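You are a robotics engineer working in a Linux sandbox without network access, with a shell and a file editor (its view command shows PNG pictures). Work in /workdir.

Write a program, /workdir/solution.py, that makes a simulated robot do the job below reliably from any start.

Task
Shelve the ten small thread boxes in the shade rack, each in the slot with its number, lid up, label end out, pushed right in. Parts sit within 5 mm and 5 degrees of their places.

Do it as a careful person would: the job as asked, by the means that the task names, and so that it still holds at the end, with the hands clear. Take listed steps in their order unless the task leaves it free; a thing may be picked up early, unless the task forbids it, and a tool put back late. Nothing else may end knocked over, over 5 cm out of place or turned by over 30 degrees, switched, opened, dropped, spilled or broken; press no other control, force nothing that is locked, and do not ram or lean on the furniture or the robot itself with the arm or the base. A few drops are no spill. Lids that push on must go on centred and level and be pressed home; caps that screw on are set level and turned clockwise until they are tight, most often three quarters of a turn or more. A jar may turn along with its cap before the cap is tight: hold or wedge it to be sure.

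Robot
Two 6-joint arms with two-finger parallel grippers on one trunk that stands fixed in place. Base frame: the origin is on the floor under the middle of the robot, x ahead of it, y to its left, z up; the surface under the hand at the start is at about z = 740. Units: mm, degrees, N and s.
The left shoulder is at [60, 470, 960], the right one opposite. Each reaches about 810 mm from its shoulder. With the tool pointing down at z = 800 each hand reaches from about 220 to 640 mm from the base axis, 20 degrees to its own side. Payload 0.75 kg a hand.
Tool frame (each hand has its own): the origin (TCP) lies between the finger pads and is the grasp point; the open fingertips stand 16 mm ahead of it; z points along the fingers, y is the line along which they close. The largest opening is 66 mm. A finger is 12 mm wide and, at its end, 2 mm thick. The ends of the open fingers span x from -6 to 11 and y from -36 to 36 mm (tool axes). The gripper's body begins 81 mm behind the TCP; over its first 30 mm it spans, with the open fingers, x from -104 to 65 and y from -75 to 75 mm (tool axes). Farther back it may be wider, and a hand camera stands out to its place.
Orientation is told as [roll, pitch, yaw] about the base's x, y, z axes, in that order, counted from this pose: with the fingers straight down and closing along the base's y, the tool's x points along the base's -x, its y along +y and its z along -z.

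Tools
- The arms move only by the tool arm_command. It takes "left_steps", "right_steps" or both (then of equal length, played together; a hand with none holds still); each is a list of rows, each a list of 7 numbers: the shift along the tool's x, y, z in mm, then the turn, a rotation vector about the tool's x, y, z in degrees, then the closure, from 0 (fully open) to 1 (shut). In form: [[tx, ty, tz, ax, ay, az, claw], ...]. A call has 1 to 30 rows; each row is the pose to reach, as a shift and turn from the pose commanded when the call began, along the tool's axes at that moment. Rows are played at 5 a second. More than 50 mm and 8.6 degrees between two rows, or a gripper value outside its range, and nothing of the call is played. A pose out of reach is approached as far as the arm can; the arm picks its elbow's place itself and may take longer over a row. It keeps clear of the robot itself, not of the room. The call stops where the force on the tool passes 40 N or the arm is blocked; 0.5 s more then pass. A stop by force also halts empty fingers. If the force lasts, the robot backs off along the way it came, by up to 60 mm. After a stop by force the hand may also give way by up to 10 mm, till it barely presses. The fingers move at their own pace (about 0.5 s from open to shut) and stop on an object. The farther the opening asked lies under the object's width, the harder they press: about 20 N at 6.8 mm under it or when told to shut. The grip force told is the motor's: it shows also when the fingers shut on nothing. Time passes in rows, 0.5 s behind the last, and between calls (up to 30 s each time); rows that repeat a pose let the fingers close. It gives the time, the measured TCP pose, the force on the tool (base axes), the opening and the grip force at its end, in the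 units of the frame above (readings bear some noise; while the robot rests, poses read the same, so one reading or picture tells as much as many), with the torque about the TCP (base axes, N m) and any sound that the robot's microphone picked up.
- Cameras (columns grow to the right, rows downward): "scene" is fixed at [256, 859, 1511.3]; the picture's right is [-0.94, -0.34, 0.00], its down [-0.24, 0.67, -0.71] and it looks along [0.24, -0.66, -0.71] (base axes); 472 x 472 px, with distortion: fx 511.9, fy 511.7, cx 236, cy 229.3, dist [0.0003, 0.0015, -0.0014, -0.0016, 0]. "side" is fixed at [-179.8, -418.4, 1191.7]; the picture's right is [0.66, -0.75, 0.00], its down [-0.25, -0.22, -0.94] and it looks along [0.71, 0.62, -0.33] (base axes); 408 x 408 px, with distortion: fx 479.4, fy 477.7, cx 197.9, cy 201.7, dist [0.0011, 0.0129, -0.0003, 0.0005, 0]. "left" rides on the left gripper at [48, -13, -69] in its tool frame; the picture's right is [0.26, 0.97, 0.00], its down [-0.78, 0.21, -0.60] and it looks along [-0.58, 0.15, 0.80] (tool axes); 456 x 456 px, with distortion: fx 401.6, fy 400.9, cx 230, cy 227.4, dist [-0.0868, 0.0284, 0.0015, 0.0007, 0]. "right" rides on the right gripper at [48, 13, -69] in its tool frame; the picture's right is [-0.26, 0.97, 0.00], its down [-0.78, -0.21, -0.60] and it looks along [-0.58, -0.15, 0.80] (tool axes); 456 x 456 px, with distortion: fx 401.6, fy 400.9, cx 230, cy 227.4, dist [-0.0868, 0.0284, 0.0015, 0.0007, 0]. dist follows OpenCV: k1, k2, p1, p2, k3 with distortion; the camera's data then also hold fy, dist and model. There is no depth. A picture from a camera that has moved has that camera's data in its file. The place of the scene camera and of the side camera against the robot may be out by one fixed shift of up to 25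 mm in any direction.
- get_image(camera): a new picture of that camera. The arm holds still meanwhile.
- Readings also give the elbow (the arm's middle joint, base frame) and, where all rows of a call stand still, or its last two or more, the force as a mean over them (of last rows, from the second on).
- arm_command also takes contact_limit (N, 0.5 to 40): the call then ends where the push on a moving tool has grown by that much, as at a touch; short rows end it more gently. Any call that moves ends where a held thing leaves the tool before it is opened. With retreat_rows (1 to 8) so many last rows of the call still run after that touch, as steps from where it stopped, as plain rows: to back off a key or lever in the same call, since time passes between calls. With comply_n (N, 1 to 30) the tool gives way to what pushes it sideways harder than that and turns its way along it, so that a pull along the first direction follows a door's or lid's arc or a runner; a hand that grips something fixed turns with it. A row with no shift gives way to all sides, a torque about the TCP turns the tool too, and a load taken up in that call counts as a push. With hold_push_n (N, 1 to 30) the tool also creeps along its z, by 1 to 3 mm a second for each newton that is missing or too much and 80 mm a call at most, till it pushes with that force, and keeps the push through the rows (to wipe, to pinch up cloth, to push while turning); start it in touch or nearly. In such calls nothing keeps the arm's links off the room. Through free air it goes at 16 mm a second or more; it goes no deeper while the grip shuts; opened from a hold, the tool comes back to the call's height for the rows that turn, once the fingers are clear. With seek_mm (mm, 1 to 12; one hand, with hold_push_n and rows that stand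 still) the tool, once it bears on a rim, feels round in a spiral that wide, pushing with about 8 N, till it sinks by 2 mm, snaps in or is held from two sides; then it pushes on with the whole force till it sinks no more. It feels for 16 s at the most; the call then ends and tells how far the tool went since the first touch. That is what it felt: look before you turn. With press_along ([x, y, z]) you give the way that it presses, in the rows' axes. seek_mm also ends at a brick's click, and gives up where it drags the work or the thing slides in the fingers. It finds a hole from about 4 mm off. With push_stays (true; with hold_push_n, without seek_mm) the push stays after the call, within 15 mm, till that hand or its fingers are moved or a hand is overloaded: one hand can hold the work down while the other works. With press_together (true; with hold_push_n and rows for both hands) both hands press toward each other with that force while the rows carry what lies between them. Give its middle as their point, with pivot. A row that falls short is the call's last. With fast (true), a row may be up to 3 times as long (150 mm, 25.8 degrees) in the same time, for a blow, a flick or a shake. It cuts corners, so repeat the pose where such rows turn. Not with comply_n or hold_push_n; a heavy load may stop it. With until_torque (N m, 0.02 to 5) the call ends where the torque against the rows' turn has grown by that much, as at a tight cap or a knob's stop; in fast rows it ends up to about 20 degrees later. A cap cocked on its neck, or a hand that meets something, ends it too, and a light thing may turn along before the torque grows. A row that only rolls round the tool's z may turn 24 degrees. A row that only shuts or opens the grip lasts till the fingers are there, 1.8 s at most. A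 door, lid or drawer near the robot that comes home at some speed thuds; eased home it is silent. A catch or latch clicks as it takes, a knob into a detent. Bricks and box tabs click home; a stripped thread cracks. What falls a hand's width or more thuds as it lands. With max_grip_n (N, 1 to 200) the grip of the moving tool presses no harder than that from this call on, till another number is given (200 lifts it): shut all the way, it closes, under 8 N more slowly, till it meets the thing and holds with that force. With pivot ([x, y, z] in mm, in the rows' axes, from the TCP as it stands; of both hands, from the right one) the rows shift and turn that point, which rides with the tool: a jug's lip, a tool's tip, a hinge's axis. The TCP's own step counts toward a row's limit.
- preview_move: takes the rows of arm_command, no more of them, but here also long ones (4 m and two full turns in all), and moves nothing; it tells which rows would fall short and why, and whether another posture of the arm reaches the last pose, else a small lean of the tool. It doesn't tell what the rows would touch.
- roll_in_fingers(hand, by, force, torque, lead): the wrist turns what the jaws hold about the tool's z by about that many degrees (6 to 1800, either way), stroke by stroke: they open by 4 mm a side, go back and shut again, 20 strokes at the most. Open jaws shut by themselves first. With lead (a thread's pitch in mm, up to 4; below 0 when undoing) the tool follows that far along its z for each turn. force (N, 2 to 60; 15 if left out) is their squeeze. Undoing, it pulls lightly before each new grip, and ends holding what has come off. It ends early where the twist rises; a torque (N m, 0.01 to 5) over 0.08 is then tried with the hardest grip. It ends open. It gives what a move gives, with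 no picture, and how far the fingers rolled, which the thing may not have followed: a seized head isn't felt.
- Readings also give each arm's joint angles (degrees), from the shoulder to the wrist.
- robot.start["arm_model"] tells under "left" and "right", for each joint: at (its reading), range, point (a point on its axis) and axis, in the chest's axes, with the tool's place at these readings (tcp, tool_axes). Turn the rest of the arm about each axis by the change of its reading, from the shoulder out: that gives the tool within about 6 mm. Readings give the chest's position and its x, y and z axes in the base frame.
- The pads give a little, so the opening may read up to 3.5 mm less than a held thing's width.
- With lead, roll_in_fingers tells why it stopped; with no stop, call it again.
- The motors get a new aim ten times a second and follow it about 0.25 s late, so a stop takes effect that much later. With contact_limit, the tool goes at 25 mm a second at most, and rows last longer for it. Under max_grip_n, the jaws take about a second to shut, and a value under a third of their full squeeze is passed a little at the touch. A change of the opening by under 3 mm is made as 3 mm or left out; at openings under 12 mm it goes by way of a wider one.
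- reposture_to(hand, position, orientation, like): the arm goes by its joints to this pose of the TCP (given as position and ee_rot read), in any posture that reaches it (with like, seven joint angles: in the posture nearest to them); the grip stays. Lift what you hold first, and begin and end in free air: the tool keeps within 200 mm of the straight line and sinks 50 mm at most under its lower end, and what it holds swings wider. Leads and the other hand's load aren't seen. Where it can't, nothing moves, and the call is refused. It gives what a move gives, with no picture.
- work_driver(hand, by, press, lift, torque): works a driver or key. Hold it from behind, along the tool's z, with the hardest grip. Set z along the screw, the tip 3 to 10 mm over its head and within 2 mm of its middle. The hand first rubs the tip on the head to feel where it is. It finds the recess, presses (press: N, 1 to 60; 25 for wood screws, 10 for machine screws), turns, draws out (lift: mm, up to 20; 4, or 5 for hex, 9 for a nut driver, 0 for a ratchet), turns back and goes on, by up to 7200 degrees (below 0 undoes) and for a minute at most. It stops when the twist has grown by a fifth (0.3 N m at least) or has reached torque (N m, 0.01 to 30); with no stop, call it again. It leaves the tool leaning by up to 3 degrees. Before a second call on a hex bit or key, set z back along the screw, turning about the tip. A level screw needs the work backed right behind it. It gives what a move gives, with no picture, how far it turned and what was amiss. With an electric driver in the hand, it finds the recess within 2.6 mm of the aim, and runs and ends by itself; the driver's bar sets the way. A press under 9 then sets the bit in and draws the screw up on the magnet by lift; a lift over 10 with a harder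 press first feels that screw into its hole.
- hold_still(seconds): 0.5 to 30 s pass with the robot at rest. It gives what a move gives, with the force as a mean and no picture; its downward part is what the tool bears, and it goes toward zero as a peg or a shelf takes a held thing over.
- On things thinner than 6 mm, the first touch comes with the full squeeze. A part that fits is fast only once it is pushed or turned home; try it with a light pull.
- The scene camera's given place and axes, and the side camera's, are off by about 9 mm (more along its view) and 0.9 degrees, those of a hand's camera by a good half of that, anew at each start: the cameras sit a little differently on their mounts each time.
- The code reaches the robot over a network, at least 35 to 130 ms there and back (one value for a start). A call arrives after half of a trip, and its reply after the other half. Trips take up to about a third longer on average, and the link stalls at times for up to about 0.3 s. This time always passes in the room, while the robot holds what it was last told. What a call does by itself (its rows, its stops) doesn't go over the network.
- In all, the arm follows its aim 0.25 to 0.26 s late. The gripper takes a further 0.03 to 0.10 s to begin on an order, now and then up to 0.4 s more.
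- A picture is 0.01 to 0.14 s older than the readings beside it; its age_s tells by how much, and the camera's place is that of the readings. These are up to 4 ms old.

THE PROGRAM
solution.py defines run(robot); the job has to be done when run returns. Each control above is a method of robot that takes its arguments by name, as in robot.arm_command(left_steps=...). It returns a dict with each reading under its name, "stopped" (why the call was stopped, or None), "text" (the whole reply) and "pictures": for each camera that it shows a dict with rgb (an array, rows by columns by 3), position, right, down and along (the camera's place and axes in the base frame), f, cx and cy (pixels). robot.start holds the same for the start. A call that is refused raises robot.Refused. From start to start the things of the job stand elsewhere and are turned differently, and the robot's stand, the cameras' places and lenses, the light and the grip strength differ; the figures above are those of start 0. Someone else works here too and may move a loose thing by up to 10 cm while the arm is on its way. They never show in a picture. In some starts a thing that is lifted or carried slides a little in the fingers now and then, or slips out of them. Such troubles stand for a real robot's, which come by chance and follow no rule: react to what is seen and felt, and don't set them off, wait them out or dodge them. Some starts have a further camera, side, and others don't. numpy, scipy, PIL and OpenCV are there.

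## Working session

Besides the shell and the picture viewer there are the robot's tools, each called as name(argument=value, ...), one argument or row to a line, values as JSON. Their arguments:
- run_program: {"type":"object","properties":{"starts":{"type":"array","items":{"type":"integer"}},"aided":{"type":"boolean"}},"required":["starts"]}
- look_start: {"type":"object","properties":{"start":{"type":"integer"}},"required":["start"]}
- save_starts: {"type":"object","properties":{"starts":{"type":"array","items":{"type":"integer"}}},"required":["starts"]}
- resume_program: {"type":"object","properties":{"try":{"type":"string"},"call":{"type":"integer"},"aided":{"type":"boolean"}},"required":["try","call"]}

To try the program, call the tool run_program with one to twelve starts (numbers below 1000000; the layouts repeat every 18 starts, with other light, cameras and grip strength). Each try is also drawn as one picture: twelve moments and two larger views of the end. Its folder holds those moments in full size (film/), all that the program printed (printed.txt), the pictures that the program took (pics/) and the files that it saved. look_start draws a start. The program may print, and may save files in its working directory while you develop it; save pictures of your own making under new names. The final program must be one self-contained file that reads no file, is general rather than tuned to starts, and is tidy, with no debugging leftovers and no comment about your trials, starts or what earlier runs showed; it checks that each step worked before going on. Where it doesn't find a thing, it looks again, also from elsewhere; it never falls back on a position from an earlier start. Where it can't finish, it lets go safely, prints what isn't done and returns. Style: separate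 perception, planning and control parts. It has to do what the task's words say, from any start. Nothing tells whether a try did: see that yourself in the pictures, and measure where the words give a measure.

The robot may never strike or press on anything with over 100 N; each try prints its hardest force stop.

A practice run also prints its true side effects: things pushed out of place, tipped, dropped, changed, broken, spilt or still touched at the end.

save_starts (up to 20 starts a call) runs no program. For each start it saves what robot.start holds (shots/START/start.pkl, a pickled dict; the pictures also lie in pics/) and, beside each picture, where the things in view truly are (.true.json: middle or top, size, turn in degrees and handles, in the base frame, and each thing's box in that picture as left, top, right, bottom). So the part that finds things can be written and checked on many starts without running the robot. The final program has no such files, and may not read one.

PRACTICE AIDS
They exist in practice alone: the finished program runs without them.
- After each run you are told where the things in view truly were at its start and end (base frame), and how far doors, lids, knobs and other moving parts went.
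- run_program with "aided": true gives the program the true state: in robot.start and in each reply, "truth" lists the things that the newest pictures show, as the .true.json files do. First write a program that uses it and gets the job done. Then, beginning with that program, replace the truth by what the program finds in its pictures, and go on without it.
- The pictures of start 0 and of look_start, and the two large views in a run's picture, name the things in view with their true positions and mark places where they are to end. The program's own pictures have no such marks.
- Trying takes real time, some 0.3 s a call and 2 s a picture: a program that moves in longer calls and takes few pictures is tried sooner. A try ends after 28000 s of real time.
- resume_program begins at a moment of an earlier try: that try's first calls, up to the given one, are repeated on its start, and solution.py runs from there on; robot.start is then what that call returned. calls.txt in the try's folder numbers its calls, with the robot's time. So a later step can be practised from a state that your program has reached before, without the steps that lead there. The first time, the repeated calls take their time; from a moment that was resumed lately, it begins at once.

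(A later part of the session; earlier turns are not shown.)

```bash
cd /workdir/dev; cat src/a_geometry.py src/b_models.py
```

```text
"""Shelves ten thread boxes in the shade rack.

Parts: geometry and part models, perception, world state, planning, control and the task.
Units are mm, degrees, N and s. A pose is a 4 x 4 matrix; a twist is a shift and a rotation vector.
"""
import itertools
import math
from dataclasses import dataclass

import cv2
import numpy as np
from scipy.spatial.transform import Rotation

# ======================================================================================
# Geometry
# ======================================================================================

X, Y, Z = np.eye(3)
RAD = math.pi / 180


def frame(shift=(0, 0, 0), rotation=(0, 0, 0)):
    pose = np.eye(4)
    pose[:3, :3] = cv2.Rodrigues(np.asarray(rotation, float) * RAD)[0]
    pose[:3, 3] = shift
    return pose


def nudge(vector):
    return frame(vector[:3], vector[3:])


def twist(pose):
    return np.r_[pose[:3, 3], Rotation.from_matrix(pose[:3, :3]).as_rotvec(degrees=True)]


def inverse(pose):
    result = np.eye(4)
    result[:3, :3] = pose[:3, :3].T
    result[:3, 3] = -pose[:3, :3].T @ pose[:3, 3]
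    return result


def apply(pose, points):
    """Points carried by one pose, or by each of a stack of poses."""
    points = np.asarray(points, float)
    if pose.ndim == 3:
        return points @ pose[:, :3, :3].transpose(0, 2, 1) + pose[:, None, :3, 3]
    return points @ pose[:3, :3].T + pose[:3, 3]


def adjoint(pose):
    """Maps a small twist in the pose's own axes to the same motion in the outer axes."""
    rotation, (x, y, z) = pose[:3, :3], pose[:3, 3] * RAD
    lever = np.array([[0, -z, y], [z, 0, -x], [-y, x, 0]])
    return np.block([[rotation, lever @ rotation], [np.zeros((3, 3)), rotation]])


def blend(start, goal, share):
    return start @ nudge(twist(inverse(start) @ goal) * share)


def unit(vectors):
    return vectors / (np.linalg.norm(vectors, axis=-1, keepdims=True) + 1e-12)


def heading(pose):
    return math.degrees(math.atan2(pose[1, 0], pose[0, 0]))


def level(pose, height):
    return frame((*pose[:2, 3], height), Z * heading(pose))


def wrap(angle):
    return (angle + 180) % 360 - 180


def gap(first, second):
    return float(np.linalg.norm(first[:3, 3] - second[:3, 3]))


def spread(*sigmas):
    return np.diag(np.square(np.array(sigmas, float)))


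@dataclass
class Block:
    """An oriented cuboid."""
    pose: np.ndarray
    half: np.ndarray

    @staticmethod
    def between(pose, low, high):
        low, high = np.array(low, float), np.array(high, float)
        return Block(pose @ frame((low + high) / 2), (high - low) / 2)

    def distance(self, points):
        excess = np.abs(apply(inverse(self.pose), points.reshape(-1, 3))) - self.half
        outside = np.linalg.norm(np.maximum(excess, 0), axis=1)
        return (outside + np.minimum(excess.max(1), 0)).reshape(points.shape[:-1])

    def hides(self, eye, points):
        local = inverse(self.pose)
        eye = apply(local, eye)
        rays = apply(local, points) - eye
        rays[np.abs(rays) < 1e-9] = 1e-9
        near, far = (-self.half - eye) / rays, (self.half - eye) / rays
        enter, leave = np.minimum(near, far).max(1), np.maximum(near, far).min(1)
        return (enter < np.minimum(leave, 0.995)) & (leave > 0)


# ======================================================================================
# Part models
# ======================================================================================

BOARD_Z = 746.0

# Box axes: origin in the middle, x from the label end to the nose, z through the lid.
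BOX_HALF = np.array([60.0, 25.0, 21.0])
OVAL_HALF = np.array([36.0, 16.87])
BEVELLED_HALF = np.array([59.8, 24.45, 20.65])
LABEL_Y, LABEL_Z = (-19.8, 19.8), (-15.0, 12.55)

# Rack axes: origin under the middle, x into the slots, y to the left, z up.
SLOT_PITCH = 56.0
SHELF_FRONT = (-74.0, -48.9)
SHELF_TOP = (34.4, 100.4)
SEATED_X = 11.2
SLOTS = [(tier, column) for tier in (0, 1) for column in range(5)]

# Finger corners in tool axes, y counted outward from the inner face.
FINGER_CORNERS = np.array([[16.7, 17.5, -20], [9.2, 2.4, 16], [9.2, 0, 16], [-0.65, 0, 16], [-16.7, 4.4, -30]])
FINGERTIP = np.array([-0.7, 0.0, 16.0])


def slot_pose(slot):
    """The seated box in rack axes."""
    tier, column = slot
    return frame((SEATED_X, (2 - column) * SLOT_PITCH, SHELF_TOP[tier] + BOX_HALF[2]))


def stroke(start, end, bright, faces, count, signed=True):
    """Samples of a straight edge: point, way to its brighter side, tangent, two face normals, sign flag."""
    start, end = np.asarray(start, float), np.asarray(end, float)
    points = start + np.linspace(0.12, 0.88, count)[:, None] * (end - start)
    rest = np.r_[bright, unit(end - start), faces[0], faces[-1], signed]
    return np.hstack([points, np.tile(rest, (count, 1))])


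def panel(origin, first, first_span, second, second_span, face, bright_inside, count):
    """The four edges of a printed rectangle."""
    sign, edges = (1 if bright_inside else -1), []
    for u, u_span, v, v_span in ((first, first_span, second, second_span), (second, second_span, first, first_span)):
        for level, inward in zip(v_span, (v, -v)):
            base = origin + level * v
            edges.append(stroke(base + u_span[0] * u, base + u_span[1] * u, sign * inward, [face], count))
    return np.vstack(edges)


def slot_origin(slot):
    tier, column = slot
    return np.array([SHELF_FRONT[tier], (2 - column) * SLOT_PITCH, SHELF_TOP[tier]])


def slot_edges(slot):
    """The printed labels on top and in front of a slot."""
    origin = slot_origin(slot)
    edges = [panel(origin, X, (3.4, 23.2), Y, (-23.7, 23.7), Z, True, 6),
             panel(origin, X, (5.45, 21.2), Y, (6.75, 21.1), Z, False, 3),
             panel(origin, Z, (-14.7, -3.2), Y, (6.75, 21.1), -X, False, 4),
             stroke(origin - 33 * Y - Z, origin + 33 * Y - Z, -Z, [-X], 6)]
    if slot[0] == 1:
        edges.append(stroke(origin - 33 * Y - 17 * Z, origin + 33 * Y - 17 * Z, Z, [-X], 6))
    return np.vstack(edges)


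def oval_edges(count=56):
    angle = np.arange(count) * 2 * math.pi / count
    cos, sin, zero = np.cos(angle), np.sin(angle), np.zeros(count)
    tangent = unit(np.c_[-OVAL_HALF[0] * sin, OVAL_HALF[1] * cos, zero])
    points = np.c_[OVAL_HALF[0] * cos, OVAL_HALF[1] * sin, zero + BOX_HALF[2]]
    return np.c_[points, np.cross(Z, tangent), tangent, np.tile(np.r_[Z, Z, 1], (count, 1))]


def outline_edges():
    edges = []
    for along, u, v in ((X, Y, Z), (Y, Z, X), (Z, X, Y)):
        for s, t in itertools.product((-1, 1), repeat=2):
            middle, reach = (s * u + t * v) * BEVELLED_HALF, along * BOX_HALF
            count = 14 if along is X else 9
            edges.append(stroke(middle - reach, middle + reach, s * u + t * v, [s * u, t * v], count, signed=False))
    return np.vstack(edges)


def finger_corners(opening, side):
    return (FINGER_CORNERS + Y * opening / 2) * (1, side, 1)


def finger_edges(opening):
    """The fingers' outline as the hand's camera sees it."""
    edges = []
    for side in (-1, 1):
        root_near, tip_near, tip_inner, tip_far, root_far = finger_corners(opening, side)
        edges += [stroke(tip_near, root_near, X + side * Y, [np.zeros(3)], 20),
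                  stroke(tip_inner, tip_far, Z - side * Y, [np.zeros(3)], 8),
                  stroke(tip_far, root_far, -X - side * Y, [np.zeros(3)], 20)]
    return np.vstack(edges)


def grid(*axes):
    return np.array(list(itertools.product(*axes)), float)


RACK_EDGES = np.vstack([slot_edges(slot) for slot in SLOTS])
OVAL_EDGES = oval_edges()
LABEL_EDGES = panel(-BOX_HALF[0] * X, Y, LABEL_Y, Z, LABEL_Z, -X, True, 10)
BOX_EDGES = np.vstack([OVAL_EDGES, LABEL_EDGES, outline_edges()])
OVAL, LABEL = slice(0, len(OVAL_EDGES)), slice(len(OVAL_EDGES), len(OVAL_EDGES) + len(LABEL_EDGES))
PRINT, OUTLINE = slice(0, LABEL.stop), slice(LABEL.stop, None)
OVAL_GROUND = np.vstack([grid((-16, -8, 0, 8, 16), (-11.5, 11.5), BOX_HALF[2:]), grid((-30, 30), (0,), BOX_HALF[2:])])
HALF_TURN = frame(rotation=Z * 180)
HALF_TURNS = [frame(rotation=180 * axis) for axis in (0 * X, X, Y, Z)]
QUARTER_TURNS = np.array([frame(rotation=X * angle) for angle in (0, 90, 180, 270)])


def quarter(box):
    """Which long face of a box is up, in quarter turns from the lid."""
    return int(np.argmax((box @ QUARTER_TURNS)[:, 2, 2] + (0.25, 0, 0, 0)))


def resting(rotation):
    """A box turned like this on the board, in the axes of a box that lies flat there."""
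    return frame(Z * (np.abs(rotation[2, :3]) @ BOX_HALF - BOX_HALF[2])) @ rotation


# The ways in which a fallen box may come to rest: flat, leaning on something, or on an end.
RESTS = [resting(frame(rotation=lean) @ turn) for lean in (0 * X, 45 * X, 22 * Y, -22 * Y) for turn in QUARTER_TURNS[:2]]
RESTS.append(resting(frame(rotation=90 * Y)))


def lies_flat(box):
    return box[2, 2] > math.cos(7 * RAD) and abs(box[2, 3] - BOARD_Z - BOX_HALF[2]) < 10


def rack_solids(rack):
    """The shelves and side walls, a little undersize, as things that hide others."""
    spans = [((-73.3, -139, 18), (74, 139, 33.7)), ((-48.2, -139, 83.5), (74, 139, 99.7)),
             ((-33, 141, 0), (74, 144, 135)), ((-33, -144, 0), (74, -141, 135))]
    return [Block.between(rack, *span) for span in spans]


def rack_bulk(rack):
    """The room that the rack takes when it is full."""
    return [Block.between(rack, (SHELF_FRONT[0], -146, 0), (74, 146, SHELF_TOP[0])),
            Block.between(rack, (SHELF_FRONT[1], -146, 0), (74, 146, 150))]


def keep_outs(rack):
    """The board, what stands behind and beside it, and the robot's own stand."""
    base = np.eye(4)
    return [Block.between(rack, (-900, -900, -200), (900, 900, 0)),
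            Block.between(rack, (100, -215, 0), (500, 215, 150)),
            Block.between(rack, (135, -1200, 0), (500, 1200, 270)),
            Block.between(rack, (-260, 425, 0), (500, 900, 95)),
            Block.between(rack, (-260, -900, 0), (500, -540, 130)),
            Block.between(base, (-400, -700, 0), (185, 700, 850)),
            Block.between(base, (-100, 380, 0), (150, 560, 1010)),
            Block.between(base, (-100, -560, 0), (150, -380, 1010))]


def shell(low, high, spacing):
    """Points on the faces of a cuboid."""
    points = grid(*[np.linspace(a, b, int((b - a) / spacing) + 2) for a, b in zip(low, high)])
    return points[(np.isclose(points, low) | np.isclose(points, high)).any(1)]


def finger_points(opening):
    """Points on both fingers in tool axes, tips first."""
    points = []
    for z in (16, 9, 2, -6, -15, -25, -36, -48, -62):
        rise = min(16 - z, 64)
        points.append(grid(np.linspace(-0.7 - 0.38 * rise, 9.2 + 0.28 * rise, 2 + rise // 14),
                           np.outer((-1, 1), opening / 2 + np.array([0, 2.4 + 0.43 * rise])).ravel(), (z,)))
    return np.vstack(points)


TIP_COUNT = 16
HAND_POINTS = np.vstack([shell((-18, -76, -97), (33, 76, -72), 30), shell((35, -35, -88), (70, 35, -65), 36),
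                         shell((-108, -32, -145), (-55, 32, -103), 33), shell((-34, -34, -240), (34, 34, -110), 50)])
BOX_POINTS = shell(-BOX_HALF, BOX_HALF, 26)
DOWN = frame(rotation=(0, 180, 0))


class Chain:
    """An arm's six turning joints: base, shoulder, elbow, forearm roll, wrist pitch, wrist roll."""

    def __init__(self, start, side):
        model = start["arm_model"][side]
        points = np.array(model["point"])
        upper = points[3] - points[1]
        self.shoulder = points[1] + start["chest position"]
        self.upper, self.forearm = np.linalg.norm(upper), np.linalg.norm(points[5] - points[3])
        self.hand = np.linalg.norm(model["tcp"] - points[5])
        bend = math.acos(upper @ (points[5] - points[3]) / self.upper / self.forearm)
        self.crook = model["at"][3] * RAD - bend
        self.low, self.high = np.delete(model["range"], 2, axis=0).T + np.array([[3], [-3]])
        self.low[2], self.high[2], self.low[4] = 26, 162, 10

    def forward(self, joints):
        base, shoulder, elbow, roll, pitch, spin = joints
        upper = frame(self.shoulder, Z * base) @ frame(rotation=Y * (shoulder + self.crook / RAD))
        forearm = upper @ frame(Z * self.upper, Y * (elbow - self.crook / RAD))
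        return forearm @ frame(Z * self.forearm, Z * roll) @ frame(rotation=Y * pitch) @ frame(Z * self.hand, Z * spin)

    def solve(self, poses):
        """Joint angles for one pose or a stack of poses; NaN where out of reach."""
        x, y, z = np.moveaxis(poses[..., :3, 3] - poses[..., :3, 2] * self.hand - self.shoulder, -1, 0)
        square, a, b = x * x + y * y + z * z, self.upper, self.forearm
        with np.errstate(invalid="ignore"):
            shoulder = np.arctan2(np.hypot(x, y), z) - np.arccos((a * a + square - b * b) / (2 * a * np.sqrt(square)))
            elbow = np.arccos((square - a * a - b * b) / (2 * a * b))
        base, slope = np.arctan2(y, x), shoulder + elbow
        outward = np.stack([np.cos(base), np.sin(base), 0 * base], -1)
        along = outward * np.sin(slope)[..., None] + Z * np.cos(slope)[..., None]
        across = np.cross(Z, outward)
        wrist = np.stack([np.cross(across, along), across, along], -2) @ poses[..., :3, :3]
        return np.stack([base, shoulder - self.crook, elbow + self.crook,
                         np.arctan2(wrist[..., 1, 2], wrist[..., 0, 2]), np.arccos(np.clip(wrist[..., 2, 2], -1, 1)),
                         np.arctan2(wrist[..., 2, 1], -wrist[..., 2, 0])], -1) / RAD

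    def margin(self, joints):
        """Degrees left to the nearest joint limit or stretched posture; below zero if there are none."""
        return np.nan_to_num(np.minimum(joints - self.low, self.high - joints).min(-1), nan=-99.0)
```

```bash
cd /workdir/dev; cat src/c_vision.py
```

```text
# ======================================================================================
# Perception: pictures in, poses in the camera's axes out
# ======================================================================================

CREAM = np.array([1.0, 0.88, 0.66], np.float32)
BLOOM = 0.37  # pixels by which a bright area spreads over its edge


def sample(image, pixels):
    flat = np.asarray(pixels, np.float32).reshape(-1, 2)
    if not len(flat):
        return np.zeros(np.shape(pixels)[:-1] + image.shape[2:], np.float32)
    grid = np.resize(flat, (-(-len(flat) // 256), 256, 2))
    values = cv2.remap(image, grid, None, cv2.INTER_LINEAR, borderMode=cv2.BORDER_REPLICATE)
    return values.reshape((-1,) + image.shape[2:])[:len(flat)].reshape(np.shape(pixels)[:-1] + image.shape[2:])


class View:
    """One picture with its lens, and what stands in the way of its sight."""

    def __init__(self, picture):
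        self.rgb = np.asarray(picture["rgb"], np.float32)
        self.pale = (self.rgb / CREAM).min(2)
        smooth = cv2.GaussianBlur(self.pale, (0, 0), 1.5)
        self.gradient = np.dstack([cv2.Sobel(smooth, -1, 1, 0), cv2.Sobel(smooth, -1, 0, 1)]) / 8
        self.gradient /= np.linalg.norm(self.gradient, axis=2, keepdims=True) + 3
        self.focal = np.array([picture["f"], picture.get("fy", picture["f"])], float)
        self.centre = np.array([picture["cx"], picture["cy"]], float)
        self.lens = np.asarray(picture.get("dist", np.zeros(5)), float)
        self.told = frame(picture["position"])
        axes = np.array([picture["right"], picture["down"], picture["along"]]).T
        self.told[:3, :3] = Rotation.from_matrix(axes).as_matrix()
        self.free = np.zeros(self.pale.shape, np.float32)
        self.free[3:-3, 3:-3] = 1

    def pixels(self, points):
        depth = np.maximum(points[..., 2], 1.0)
        x, y = (np.clip(points[..., axis] / depth, -1.6, 1.6) for axis in (0, 1))
        k1, k2, p1, p2, k3 = self.lens
        r2 = x * x + y * y
        radial = 1 + r2 * (k1 + r2 * (k2 + r2 * k3))
        bent = (x * radial + 2 * p1 * x * y + p2 * (r2 + 2 * x * x),
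                y * radial + 2 * p2 * x * y + p1 * (r2 + 2 * y * y))
        return np.stack(bent, -1) * self.focal + self.centre

    def rays(self, pixels):
        matrix = np.array([[self.focal[0], 0, self.centre[0]], [0, self.focal[1], self.centre[1]], [0, 0, 1]])
        flat = cv2.undistortPoints(np.asarray(pixels, float).reshape(-1, 1, 2), matrix, self.lens)[:, 0]
        return np.c_[flat, np.ones(len(flat))]

    def mask_fingers(self, tool, opening):
        for side in (-1, 1):
            root_near, tip_near, tip_inner, tip_far, root_far = finger_corners(opening, side)
            ends = [tip_near + (root_near - tip_near) * 1.6, tip_far + (root_far - tip_far) * 1.4]
            behind = ends[1] + (25, side * 25, 0)
            outline = self.pixels(apply(tool, [ends[0], tip_near, tip_inner, tip_far, ends[1], behind]))
            hull = cv2.convexHull(np.round(outline).astype(np.int32))
            cv2.fillConvexPoly(self.free, hull, 0)
            cv2.polylines(self.free, [hull], True, 0, 7)

    def shows(self, points, blocks=()):
        """Which points, in the camera's axes, are in plain sight."""
        seen = (points[:, 2] > 15) & (sample(self.free, self.pixels(points)) > 0.99)
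        for block in blocks:
            seen &= ~block.hides(np.zeros(3), points)
        return seen

    def colour(self, points, blocks=()):
        """The median colour of the visible points, or None if too few show."""
        points = points[self.shows(points, blocks)]
        return np.median(sample(self.rgb, self.pixels(points)), axis=0) if len(points) >= 4 else None


@dataclass
class Fit:
    pose: np.ndarray
    information: np.ndarray
    expected: np.ndarray
    found: np.ndarray
    label_evidence: float = 0.0

    def share(self, part=slice(None), least=1):
        """How many of the edge samples that should show were found."""
        return self.found[part].sum() / max(self.expected[part].sum(), least)

    def turned(self):
        """The same sighting of a box, with its ends swapped."""
        swap = adjoint(HALF_TURN)
        return Fit(self.pose @ HALF_TURN, swap @ self.information @ swap, self.expected, self.found,
                   -self.label_evidence)

    def missed(self):
        return int(self.expected.sum() - self.found.sum())

    def merit(self):
        return int(self.found.sum()) - self.missed()


def project_edges(view, pose, edges, blocks):
    """Pixels, normals toward the brighter side and visibility of edge samples."""
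    points = apply(pose, edges[:, :3])
    pixels = view.pixels(points)
    tangent = view.pixels(apply(pose, edges[:, :3] + 0.2 * edges[:, 6:9])) - pixels
    bright = view.pixels(apply(pose, edges[:, :3] + 0.2 * edges[:, 3:6])) - pixels
    normals = unit(np.c_[-tangent[:, 1], tangent[:, 0]])
    normals[(normals * bright).sum(1) < 0] *= -1
    sight = unit(inverse(pose)[:3, 3] - edges[:, :3])
    facing = np.maximum((sight * edges[:, 9:12]).sum(1), (sight * edges[:, 12:15]).sum(1)) > 0.13
    return pixels, normals, (facing | ~edges[:, 9:12].any(1)) & view.shows(points, blocks)


def search_edges(view, pixels, normals, signed, radius, magnification):
    """The offset of the best edge along each normal, and whether there is one. Near edges are the more blurred."""
    steps = np.arange(-radius - 6.25, radius + 6.3, 0.5)
    line = pixels[:, None] + steps[None, :, None] * normals[:, None]
    across = np.c_[-normals[:, 1], normals[:, 0]][:, None]
    colours = sum(sample(view.rgb, line + k * across) for k in (-1, 0, 1)) / 3
    colours[signed] = (colours[signed] / CREAM).min(2, keepdims=True)
    sums = np.cumsum(colours, axis=1)
    rows, middles = np.arange(len(pixels))[:, None], np.arange(12, len(steps) - 13)
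    widths = np.clip(2.6 + magnification, 4, 12).astype(int)[:, None]
    inside = (sums[rows, middles + widths] - sums[rows, middles]) / widths[..., None]
    rise = inside - (sums[rows, middles] - sums[rows, middles - widths]) / widths[..., None]
    rise = np.where(signed[:, None], rise[..., 0], np.abs(rise).max(2))
    steps, rows = steps[middles] + 0.25, rows[:, 0]
    best = 1 + np.argmax(rise[:, 1:-1] * (1 - 0.5 * (steps[1:-1] / radius) ** 2), axis=1)
    for _ in range(2):
        best = np.clip(best + np.argmax([rise[rows, best + k] for k in (-1, 0, 1)], axis=0) - 1, 1, len(steps) - 2)
    before, peak, after = rise[rows, best - 1], rise[rows, best], rise[rows, best + 1]
    clear = (peak >= np.maximum(before, after)) & (peak > 3.5 + 0.07 * inside[rows, best].min(1))
    refinement = 0.25 * (before - after) / np.minimum(before - 2 * peak + after, -1e-6)
    return steps[best] + refinement + BLOOM * signed, clear


def align(view, pose, edges, prior, covariance, radii, blocks=()):
    """Pulls a model's edges onto the picture's, held near the prior pose by its covariance."""
    stiffness, signed = np.linalg.inv(covariance), edges[:, 15] > 0
    information, found, expected = np.zeros((6, 6)), np.zeros(len(edges), bool), np.zeros(len(edges), bool)
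    for radius in radii:
        pixels, normals, expected = project_edges(view, pose, edges, blocks)
        magnification = view.focal[0] / np.maximum(apply(pose, edges[:, :3])[:, 2], 1)
        offsets, clear = search_edges(view, pixels[expected], normals[expected], signed[expected], radius + 0.5,
                                      magnification[expected])
        used = np.flatnonzero(expected)[clear]
        found = np.zeros(len(edges), bool)
        if len(used) < 6:
            return Fit(pose, np.zeros((6, 6)), expected, found)
        model, normals = edges[used, :3], normals[used]
        targets = pixels[used] + offsets[clear, None] * normals
        noise = np.where(signed, 0.55 + 0.1 * magnification, 0.9 + 0.4 * magnification)[used]
        for step in range(4):
            points = apply(pose, model)
            misses = ((targets - view.pixels(points)) * normals).sum(1)
            slope = normals * view.focal / points[:, 2:]
            slope = np.c_[slope, -(slope * points[:, :2]).sum(1) / points[:, 2]] @ pose[:3, :3]
            jacobian = np.c_[slope, np.cross(model, slope) * RAD]
            scale = np.maximum(noise, radius / (2 + 1.5 * step))
            weights = 1 / (noise * (1 + (misses / scale) ** 2)) ** 2
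            information = jacobian.T @ (jacobian * weights[:, None])
            pull = jacobian.T @ (weights * misses) + stiffness @ twist(inverse(pose) @ prior)
            pose = pose @ nudge(np.linalg.solve(information + stiffness, pull))
        found[used[np.abs(misses) < 1.6 * noise]] = True
    return Fit(pose, information, expected, found)


def slide_onto_edges(view, guesses, edges, reach, blocks=()):
    """Turns the line of sight to each guessed pose, by up to reach pixels, to where it meets the most edges.

    Gives the poses so found, the best first.
    """
    gradient = np.pad(view.gradient, ((reach, reach), (reach, reach), (0, 0)))
    matches, size = [], 2 * reach + 1
    for guess in guesses:
        pixels, normals, seen = project_edges(view, guess, edges, blocks)
        scores = np.zeros((size, size), np.float32)
        for (column, row), normal in zip(np.round(pixels[seen]).astype(int), normals[seen].astype(np.float32)):
            scores += gradient[row:row + size, column:column + size] @ normal
        row, column = np.unravel_index(scores.argmax(), scores.shape)
        if seen.any():
            middle = pixels[seen].mean(0)
            old, new = view.rays([middle, middle + (column - reach, row - reach)])
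            guess = frame(rotation=np.cross(unit(old), unit(new)) / RAD) @ guess
        matches.append((scores.max() - 0.4 * seen.sum(), guess))
    return [pose for _, pose in sorted(matches, key=lambda match: -match[0])]


def camera_spread(pose, shift, turn):
    """The covariance, in a thing's axes, that comes of not knowing where the camera is."""
    mapping = adjoint(inverse(pose))
    return mapping @ spread(*[shift] * 3, *[turn] * 3) @ mapping.T


def fit_fingers(view, tool, opening):
    """The tool's pose as the camera sees it."""
    edges = finger_edges(opening)
    fits = []
    for depth in range(-18, 19, 4):
        guesses = [frame((x, y, depth)) @ tool for x, y in itertools.product((-8, 0, 8), repeat=2)]
        pose = slide_onto_edges(view, guesses, edges, 28)[0]
        fits.append(align(view, pose, edges, tool, camera_spread(tool, 5.0, 0.4), (12, 8, 5, 3, 2, 2)))
    return max(fits, key=lambda fit: fit.share(least=50))


def find_ovals(view, camera, lean=(0, 0, 0)):
    """Rough poses, in the camera's axes, of the boxes whose lid leans about like this and shows its whole oval."""
    smooth = cv2.GaussianBlur(view.pale, (0, 0), 0.7)
    axes = inverse(camera) @ frame(camera[:3, 3], lean)
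    groups = []
    for threshold in np.geomspace(70, 245, 16):
        contours, _ = cv2.findContours((smooth > threshold).astype(np.uint8), cv2.RETR_LIST, cv2.CHAIN_APPROX_NONE)
        for contour in contours:
            if len(contour) < 50 or cv2.contourArea(contour, oriented=True) > -150:
                continue
            pose = oval_pose(view.rays(contour) @ axes[:3, :3])
            if pose is not None and -45 < (camera @ axes @ pose)[2, 3] - BOARD_Z < 200:
                sight = unit(pose[:3, 3])
                group = next((members for way, members in groups if np.linalg.norm(way - sight) < 0.04), None)
                groups.append((sight, [pose])) if group is None else group.append(pose)
    return [axes @ members[len(members) // 2] for _, members in groups]


def oval_pose(rays):
    """The level box whose oval has this outline as seen from the origin, if there is one."""
    if rays[:, 2].max() > -0.2:
        return None
    ground = rays[:, :2] / -rays[:, 2:]
    middle, axes, angle = cv2.fitEllipse((ground * 1000).astype(np.float32))
    middle, axes = np.array(middle) / 1000, np.array(axes) / 2000
    if not 1.65 < axes[1] / max(axes[0], 1e-6) < 2.7:
        return None
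    local = (ground - middle) @ frame(rotation=(0, 0, angle))[:2, :2] / axes
    if np.quantile(np.abs(np.linalg.norm(local, axis=1) - 1), 0.9) > 0.085:
        return None
    depth = math.sqrt(OVAL_HALF.prod() / axes.prod())
    return frame((*middle * depth, -depth - BOX_HALF[2]), (0, 0, wrap(angle + 90)))


def search_reach(view, pose, points, covariance):
    """How many pixels from their expected places these points of a thing may show."""
    pixels = view.pixels(apply(pose, points))
    factor = np.linalg.cholesky(covariance + 1e-6 * np.eye(6))
    variance = sum(((view.pixels(apply(pose @ nudge(step), points)) - pixels) ** 2).sum(1) for step in factor.T)
    return int(np.clip(2.5 * math.sqrt(np.median(variance)) + 3, 5, 45))


def track(view, guess, covariance, guide, edges, blocks):
    """Fits a model near its expected pose; the guide edges, which are the clearest, lead the way."""
    seen = project_edges(view, guess, guide, blocks)[2]
    if seen.sum() < 18:
        return None
    leeway = 4 * covariance + spread(1.5, 1.5, 1.5, 0.7, 0.7, 0.7)
    pose, = slide_onto_edges(view, [guess], guide, search_reach(view, guess, guide[seen, :3], covariance), blocks)
    pose = align(view, pose, guide, guess, leeway, (9, 6, 4), blocks).pose
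    return align(view, pose, edges, guess, leeway, (6, 4, 3, 2), blocks)


def track_rack(view, guess, covariance, blocks):
    fit = track(view, guess, covariance, RACK_EDGES, RACK_EDGES, blocks)
    return fit if fit and fit.share(least=30) > 0.68 else None


def faces_camera(pose, least_angle):
    """Whether a box's lid is seen from at least this far above."""
    return unit(inverse(pose)[:3, 3] - Z * BOX_HALF[2])[2] > math.sin(least_angle * RAD)


def judge_box(fit, outline=0.45, bare=False):
    """Passes a fit that rests on enough of the box's print or, if bare, on nearly all that should show of the box.

    Notes whether the label end is borne out.
    """
    if fit is None or fit.share(OUTLINE, 10) < outline:
        return None
    printed = max(fit.share(OVAL, 24), fit.share(LABEL, 24), fit.share(PRINT, 32)) >= 0.8
    if not (printed or bare and fit.share(least=24) >= 0.8):
        return None
    if fit.expected[LABEL].sum() >= 20:
        fit.label_evidence = 2 * fit.share(LABEL) - 1.1
    return fit


def track_box(view, guess, covariance, blocks, bare=False):
    fit = judge_box(track(view, guess, covariance, BOX_EDGES[PRINT], BOX_EDGES, blocks), bare=bare)
    if fit is None and bare:
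        return judge_box(track(view, guess, covariance, BOX_EDGES, BOX_EDGES, blocks), bare=True)
    return fit


def fit_new_box(view, guess, blocks):
    """Fits a box to an oval, unless that lies on one of the blocks."""
    if not (faces_camera(guess, 16) and view.shows(1.08 * apply(guess, [Z * BOX_HALF[2]]), blocks).all()):
        return None
    leeway = spread(10, 10, 15, 6, 6, 6)
    pose = align(view, guess, OVAL_EDGES, guess, leeway, (4, 3, 2)).pose
    if lettering_bias(view, pose) < 0:
        pose, guess = pose @ HALF_TURN, guess @ HALF_TURN
    return judge_box(align(view, pose, BOX_EDGES, guess, leeway, (7, 5, 3, 2), blocks), outline=0.55)


def fit_held_box(view, tool, held, blocks):
    """Finds the box between the fingers, where it may have slid and swung since it was last seen."""
    mapping = adjoint(inverse(held))
    covariance = mapping @ spread(3, 0.7, 3, 1.2, 2.5, 1.2) @ mapping.T
    bare = not faces_camera(tool @ held, 14)
    guide = BOX_EDGES if bare else BOX_EDGES[PRINT]
    near = judge_box(track(view, tool @ held, covariance, guide, BOX_EDGES, blocks), 0.3, bare)
    if near and near.share() > 0.85:
        return near
    shifts = grid((-12, 0, 12, 24), (-6, 3, 12, 21, 30), range(-40, 41, 8))
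    guesses = [tool @ frame((x, 0, z), Y * swing) @ held for x, z, swing in shifts]
    guesses = slide_onto_edges(view, guesses, guide, 32, blocks)[:12]
    if bare:
        guesses += [tool @ frame(rotation=turn) @ held for turn in grid((-8, 0, 8), (-6, 0, 6), (-8, 0, 8))]
    leeway, best, merit = spread(20, 20, 20, 10, 10, 10), near, near.merit() + 14 if near else -np.inf
    for pose in guesses:
        fit = judge_box(align(view, pose, BOX_EDGES, pose, leeway, (20, 15, 12, 9, 6, 4, 3, 2), blocks), bare=bare)
        if fit and pinched(inverse(tool) @ fit.pose) and fit.merit() > merit:
            best, merit = fit, fit.merit()
    return best


def colour_distance(misses):
    """The size of differences between colours, as logarithms; brightness counts half."""
    return np.linalg.norm(misses - 0.5 * misses.mean(-1, keepdims=True), axis=-1)


def find_patches(view, camera, shade, blocks):
    """The middles, in the base frame, of the largest patches of this colour that lie about the board."""
    spots = np.r_[camera[:2, 3], BOARD_Z + BOX_HALF[2]] + 5 * grid(range(-70, 70), range(-70, 70), (0,))
    points = apply(inverse(camera), spots)
    misses = np.log(sample(view.rgb, view.pixels(points)) + 8) - shade
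    distance = np.min([colour_distance(misses + shadow) for shadow in (0, 0.3, 0.6)], axis=0)
    seen = view.shows(points, [Block(block.pose, block.half + 5) for block in blocks])
    match = (np.exp(-np.square(distance / 0.2)) * seen).reshape(140, 140)
    density = (cv2.GaussianBlur(match, (0, 0), 8) - cv2.GaussianBlur(match, (0, 0), 16)).ravel()
    patches = []
    while density.max() > 0.04 and len(patches) < 4:
        patches.append(spots[density.argmax()])
        density[np.linalg.norm(spots - patches[-1], axis=1) < 50] = 0
    return patches


def fit_tumbled_box(view, camera, spot, rest, blocks):
    """Fits a box that rests about like this near a spot. Gives a fit for each way round that it may be."""
    lean, mapping = 1.0 if np.abs(rest[2, :3]).max() > 0.99 else 10.0, adjoint(inverse(rest))
    leeway = mapping @ spread(25, 25, 2 + lean, lean, lean, 15) @ mapping.T
    spot = spot + (camera[:3, 3] - spot) * rest[2, 3] / (camera[2, 3] - spot[2]) * (X + Y)
    guesses = [inverse(camera) @ frame(spot, Z * yaw) @ rest for yaw in range(0, 180, 10)]
    fits = []
    for guess in slide_onto_edges(view, guesses, BOX_EDGES[OUTLINE], 36, blocks)[:3]:
        guess = inverse(camera) @ level(camera @ guess @ inverse(rest), spot[2]) @ rest
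        fits.append((align(view, guess, BOX_EDGES[OUTLINE], guess, leeway, (12, 9, 7, 5, 3), blocks), guess))
    best, guess = max(fits, key=lambda pair: pair[0].merit())
    fits = [align(view, best.pose @ turn, BOX_EDGES, guess @ turn, adjoint(turn) @ leeway @ adjoint(turn).T,
                  (5, 3, 2), blocks) for turn in HALF_TURNS]
    return [judge_box(fit, bare=True) for fit in fits]


def find_tumbled_boxes(view, camera, shade, blocks):
    """Fits of boxes that may lie anyhow, led by leaning ovals and by patches of one colour."""
    leans = grid(range(-45, 46, 15), range(-45, 46, 15), (0,))
    fits = [fit_new_box(view, pose, blocks) for lean in leans for pose in find_ovals(view, camera, lean)]
    for spot, rest in itertools.product(find_patches(view, camera, shade, blocks), RESTS):
        fits += fit_tumbled_box(view, camera, spot, rest, blocks)
    return [fit for fit in fits if fit and fit.share(OUTLINE) > 0.8 and fit.found.sum() >= 44]


def pinched(held):
    """Whether a box at this pose in the tool's axes lies between the fingers."""
    return abs(held[1, 3]) < 6 and np.abs(held[1, 1:3]).max() > math.cos(16 * RAD)


def find_rack(view, camera, tier):
    """Looks for a tier's row of labels in a plan view. Gives the fit, and whether it is sure to the slot."""
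    cell, corner, height = 2.0, camera[:2, 3] - 600, BOARD_Z + SHELF_TOP[tier]
    points = apply(inverse(camera), np.c_[corner + grid(range(600), range(600)) * cell, np.full(360000, height)])
    seen = view.shows(points).reshape(600, 600).astype(np.float32)
    plan = np.log(sample(view.rgb.min(2), view.pixels(points)) + 20).reshape(600, 600)
    plan = seen * (plan - cv2.blur(plan * seen, (25, 25)) / (cv2.blur(seen, (25, 25)) + 1e-3))
    middle = frame((SHELF_FRONT[tier] + 13.25, 0, SHELF_TOP[tier]))
    matches = []
    scales = 1 + np.arange(-24, 25, 8) / (camera[2, 3] - height)
    for yaw, scale in itertools.product(range(-32, 33, 4), scales):
        x, y = (grid(range(-55, 56), range(-85, 86)) * cell / scale @ frame(rotation=(0, 0, yaw))[:2, :2]).T
        strip = (np.abs(x) < 14) & (np.abs(y) < 2.5 * SLOT_PITCH + 8)
        label = (np.abs(x) < 10) & (np.abs(y) < 2.5 * SLOT_PITCH) & (np.abs((y + 28) % SLOT_PITCH - 28) < 24)
        pattern = (label - strip * label.sum() / strip.sum()).reshape(111, 171).astype(np.float32)
        scores = cv2.filter2D(plan, -1, pattern) / scale
        place = corner + cell * np.array(np.unravel_index(scores.argmax(), scores.shape))
        place = camera[:3, 3] + (np.r_[place, height] - camera[:3, 3]) / scale
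        matches.append((scores.max(), inverse(camera) @ frame(place, (0, 0, yaw)) @ inverse(middle)))
    matches.sort(key=lambda match: -match[0])
    guesses = [match @ middle @ frame(rotation=turn) @ inverse(middle)
               for _, match in matches[:12] for turn in grid((-4, 0, 4), (-4, 0, 4), (-1.5, 1.5))]
    pose = slide_onto_edges(view, guesses, RACK_EDGES[::2], 28)[0]
    leeway = spread(20, 20, 20, 5, 5, 5)
    pose = align(view, pose, RACK_EDGES, pose, leeway, (10, 8, 6, 4, 3)).pose
    shifted = [pose @ frame(Y * SLOT_PITCH * step) for step in range(-3, 4)]
    fits = sorted((align(view, pose, RACK_EDGES, pose, leeway, (6, 4, 3, 2, 2)) for pose in shifted),
                  key=Fit.merit, reverse=True)
    if fits[0].share(least=300) < 0.55:
        return None, False
    return fits[0], fits[0].merit() > fits[1].merit() + 40 and fits[0].expected.mean() > 0.85


def tint(view, pose, coloured, neutral, blocks):
    """A print's colour against the pale print beside it, as logarithms; light and camera cancel."""
    colours = [view.colour(apply(pose, points), blocks) for points in (coloured, neutral)]
    return None if colours[0] is None or colours[1] is None else np.log((colours[0] + 8) / (colours[1] + 8))


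def swatch_tint(view, rack, slot, blocks=()):
    coloured = grid((10, 13, 16), (11, 14, 17), (0,))
    neutral = np.vstack([grid((9, 13, 17), (4.5,), (0,)), grid((13,), (-21.5,), (0,))])
    return tint(view, rack @ frame(slot_origin(slot)), coloured, neutral, blocks)


def lid_tint(view, pose, blocks=()):
    coloured = grid((-32, -27, -22, 22, 27, 32), (-19.5, -17.5, 17.5, 19.5), BOX_HALF[2:])
    return tint(view, pose, coloured, OVAL_GROUND, blocks) if faces_camera(pose, 7) else None


def rim_colours(view, camera, pose, blocks):
    """Colours, as logarithms, from round the rim of the face of a box that is turned up the most."""
    upward = (camera @ pose)[2, :3]
    axis = np.abs(upward).argmax()
    reach = np.delete(BOX_HALF, axis) - 3.5
    points = apply(pose, np.insert(shell(-reach, reach, 8), axis, np.sign(upward[axis]) * BOX_HALF[axis], axis=1))
    return np.log(sample(view.rgb, view.pixels(points[view.shows(points, blocks)])) + 8)


def lettering_bias(view, pose, blocks=()):
    """Above zero if the name's tall letters lie toward the label end, as they do on a box."""
    points = grid(np.arange(-24, 24.1, 0.75), np.arange(-8.5, 8.6, 0.5), BOX_HALF[2:])
    if not (faces_camera(pose, 7) and view.shows(apply(pose, points), blocks).all()):
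        return 0.0
    shade = sample(view.rgb[..., 0], view.pixels(apply(pose, points))).reshape(65, 35)
    ink = np.clip(0.93 - shade / (np.quantile(shade, 0.85, axis=1)[:, None] + 1), 0, None).ravel()
    weight = ink * np.clip(np.abs(points[:, 1]) - 2.5, 0, 3)
    return float(-(weight * np.sign(points[:, 0])).sum() / (weight.sum() + 5))
```

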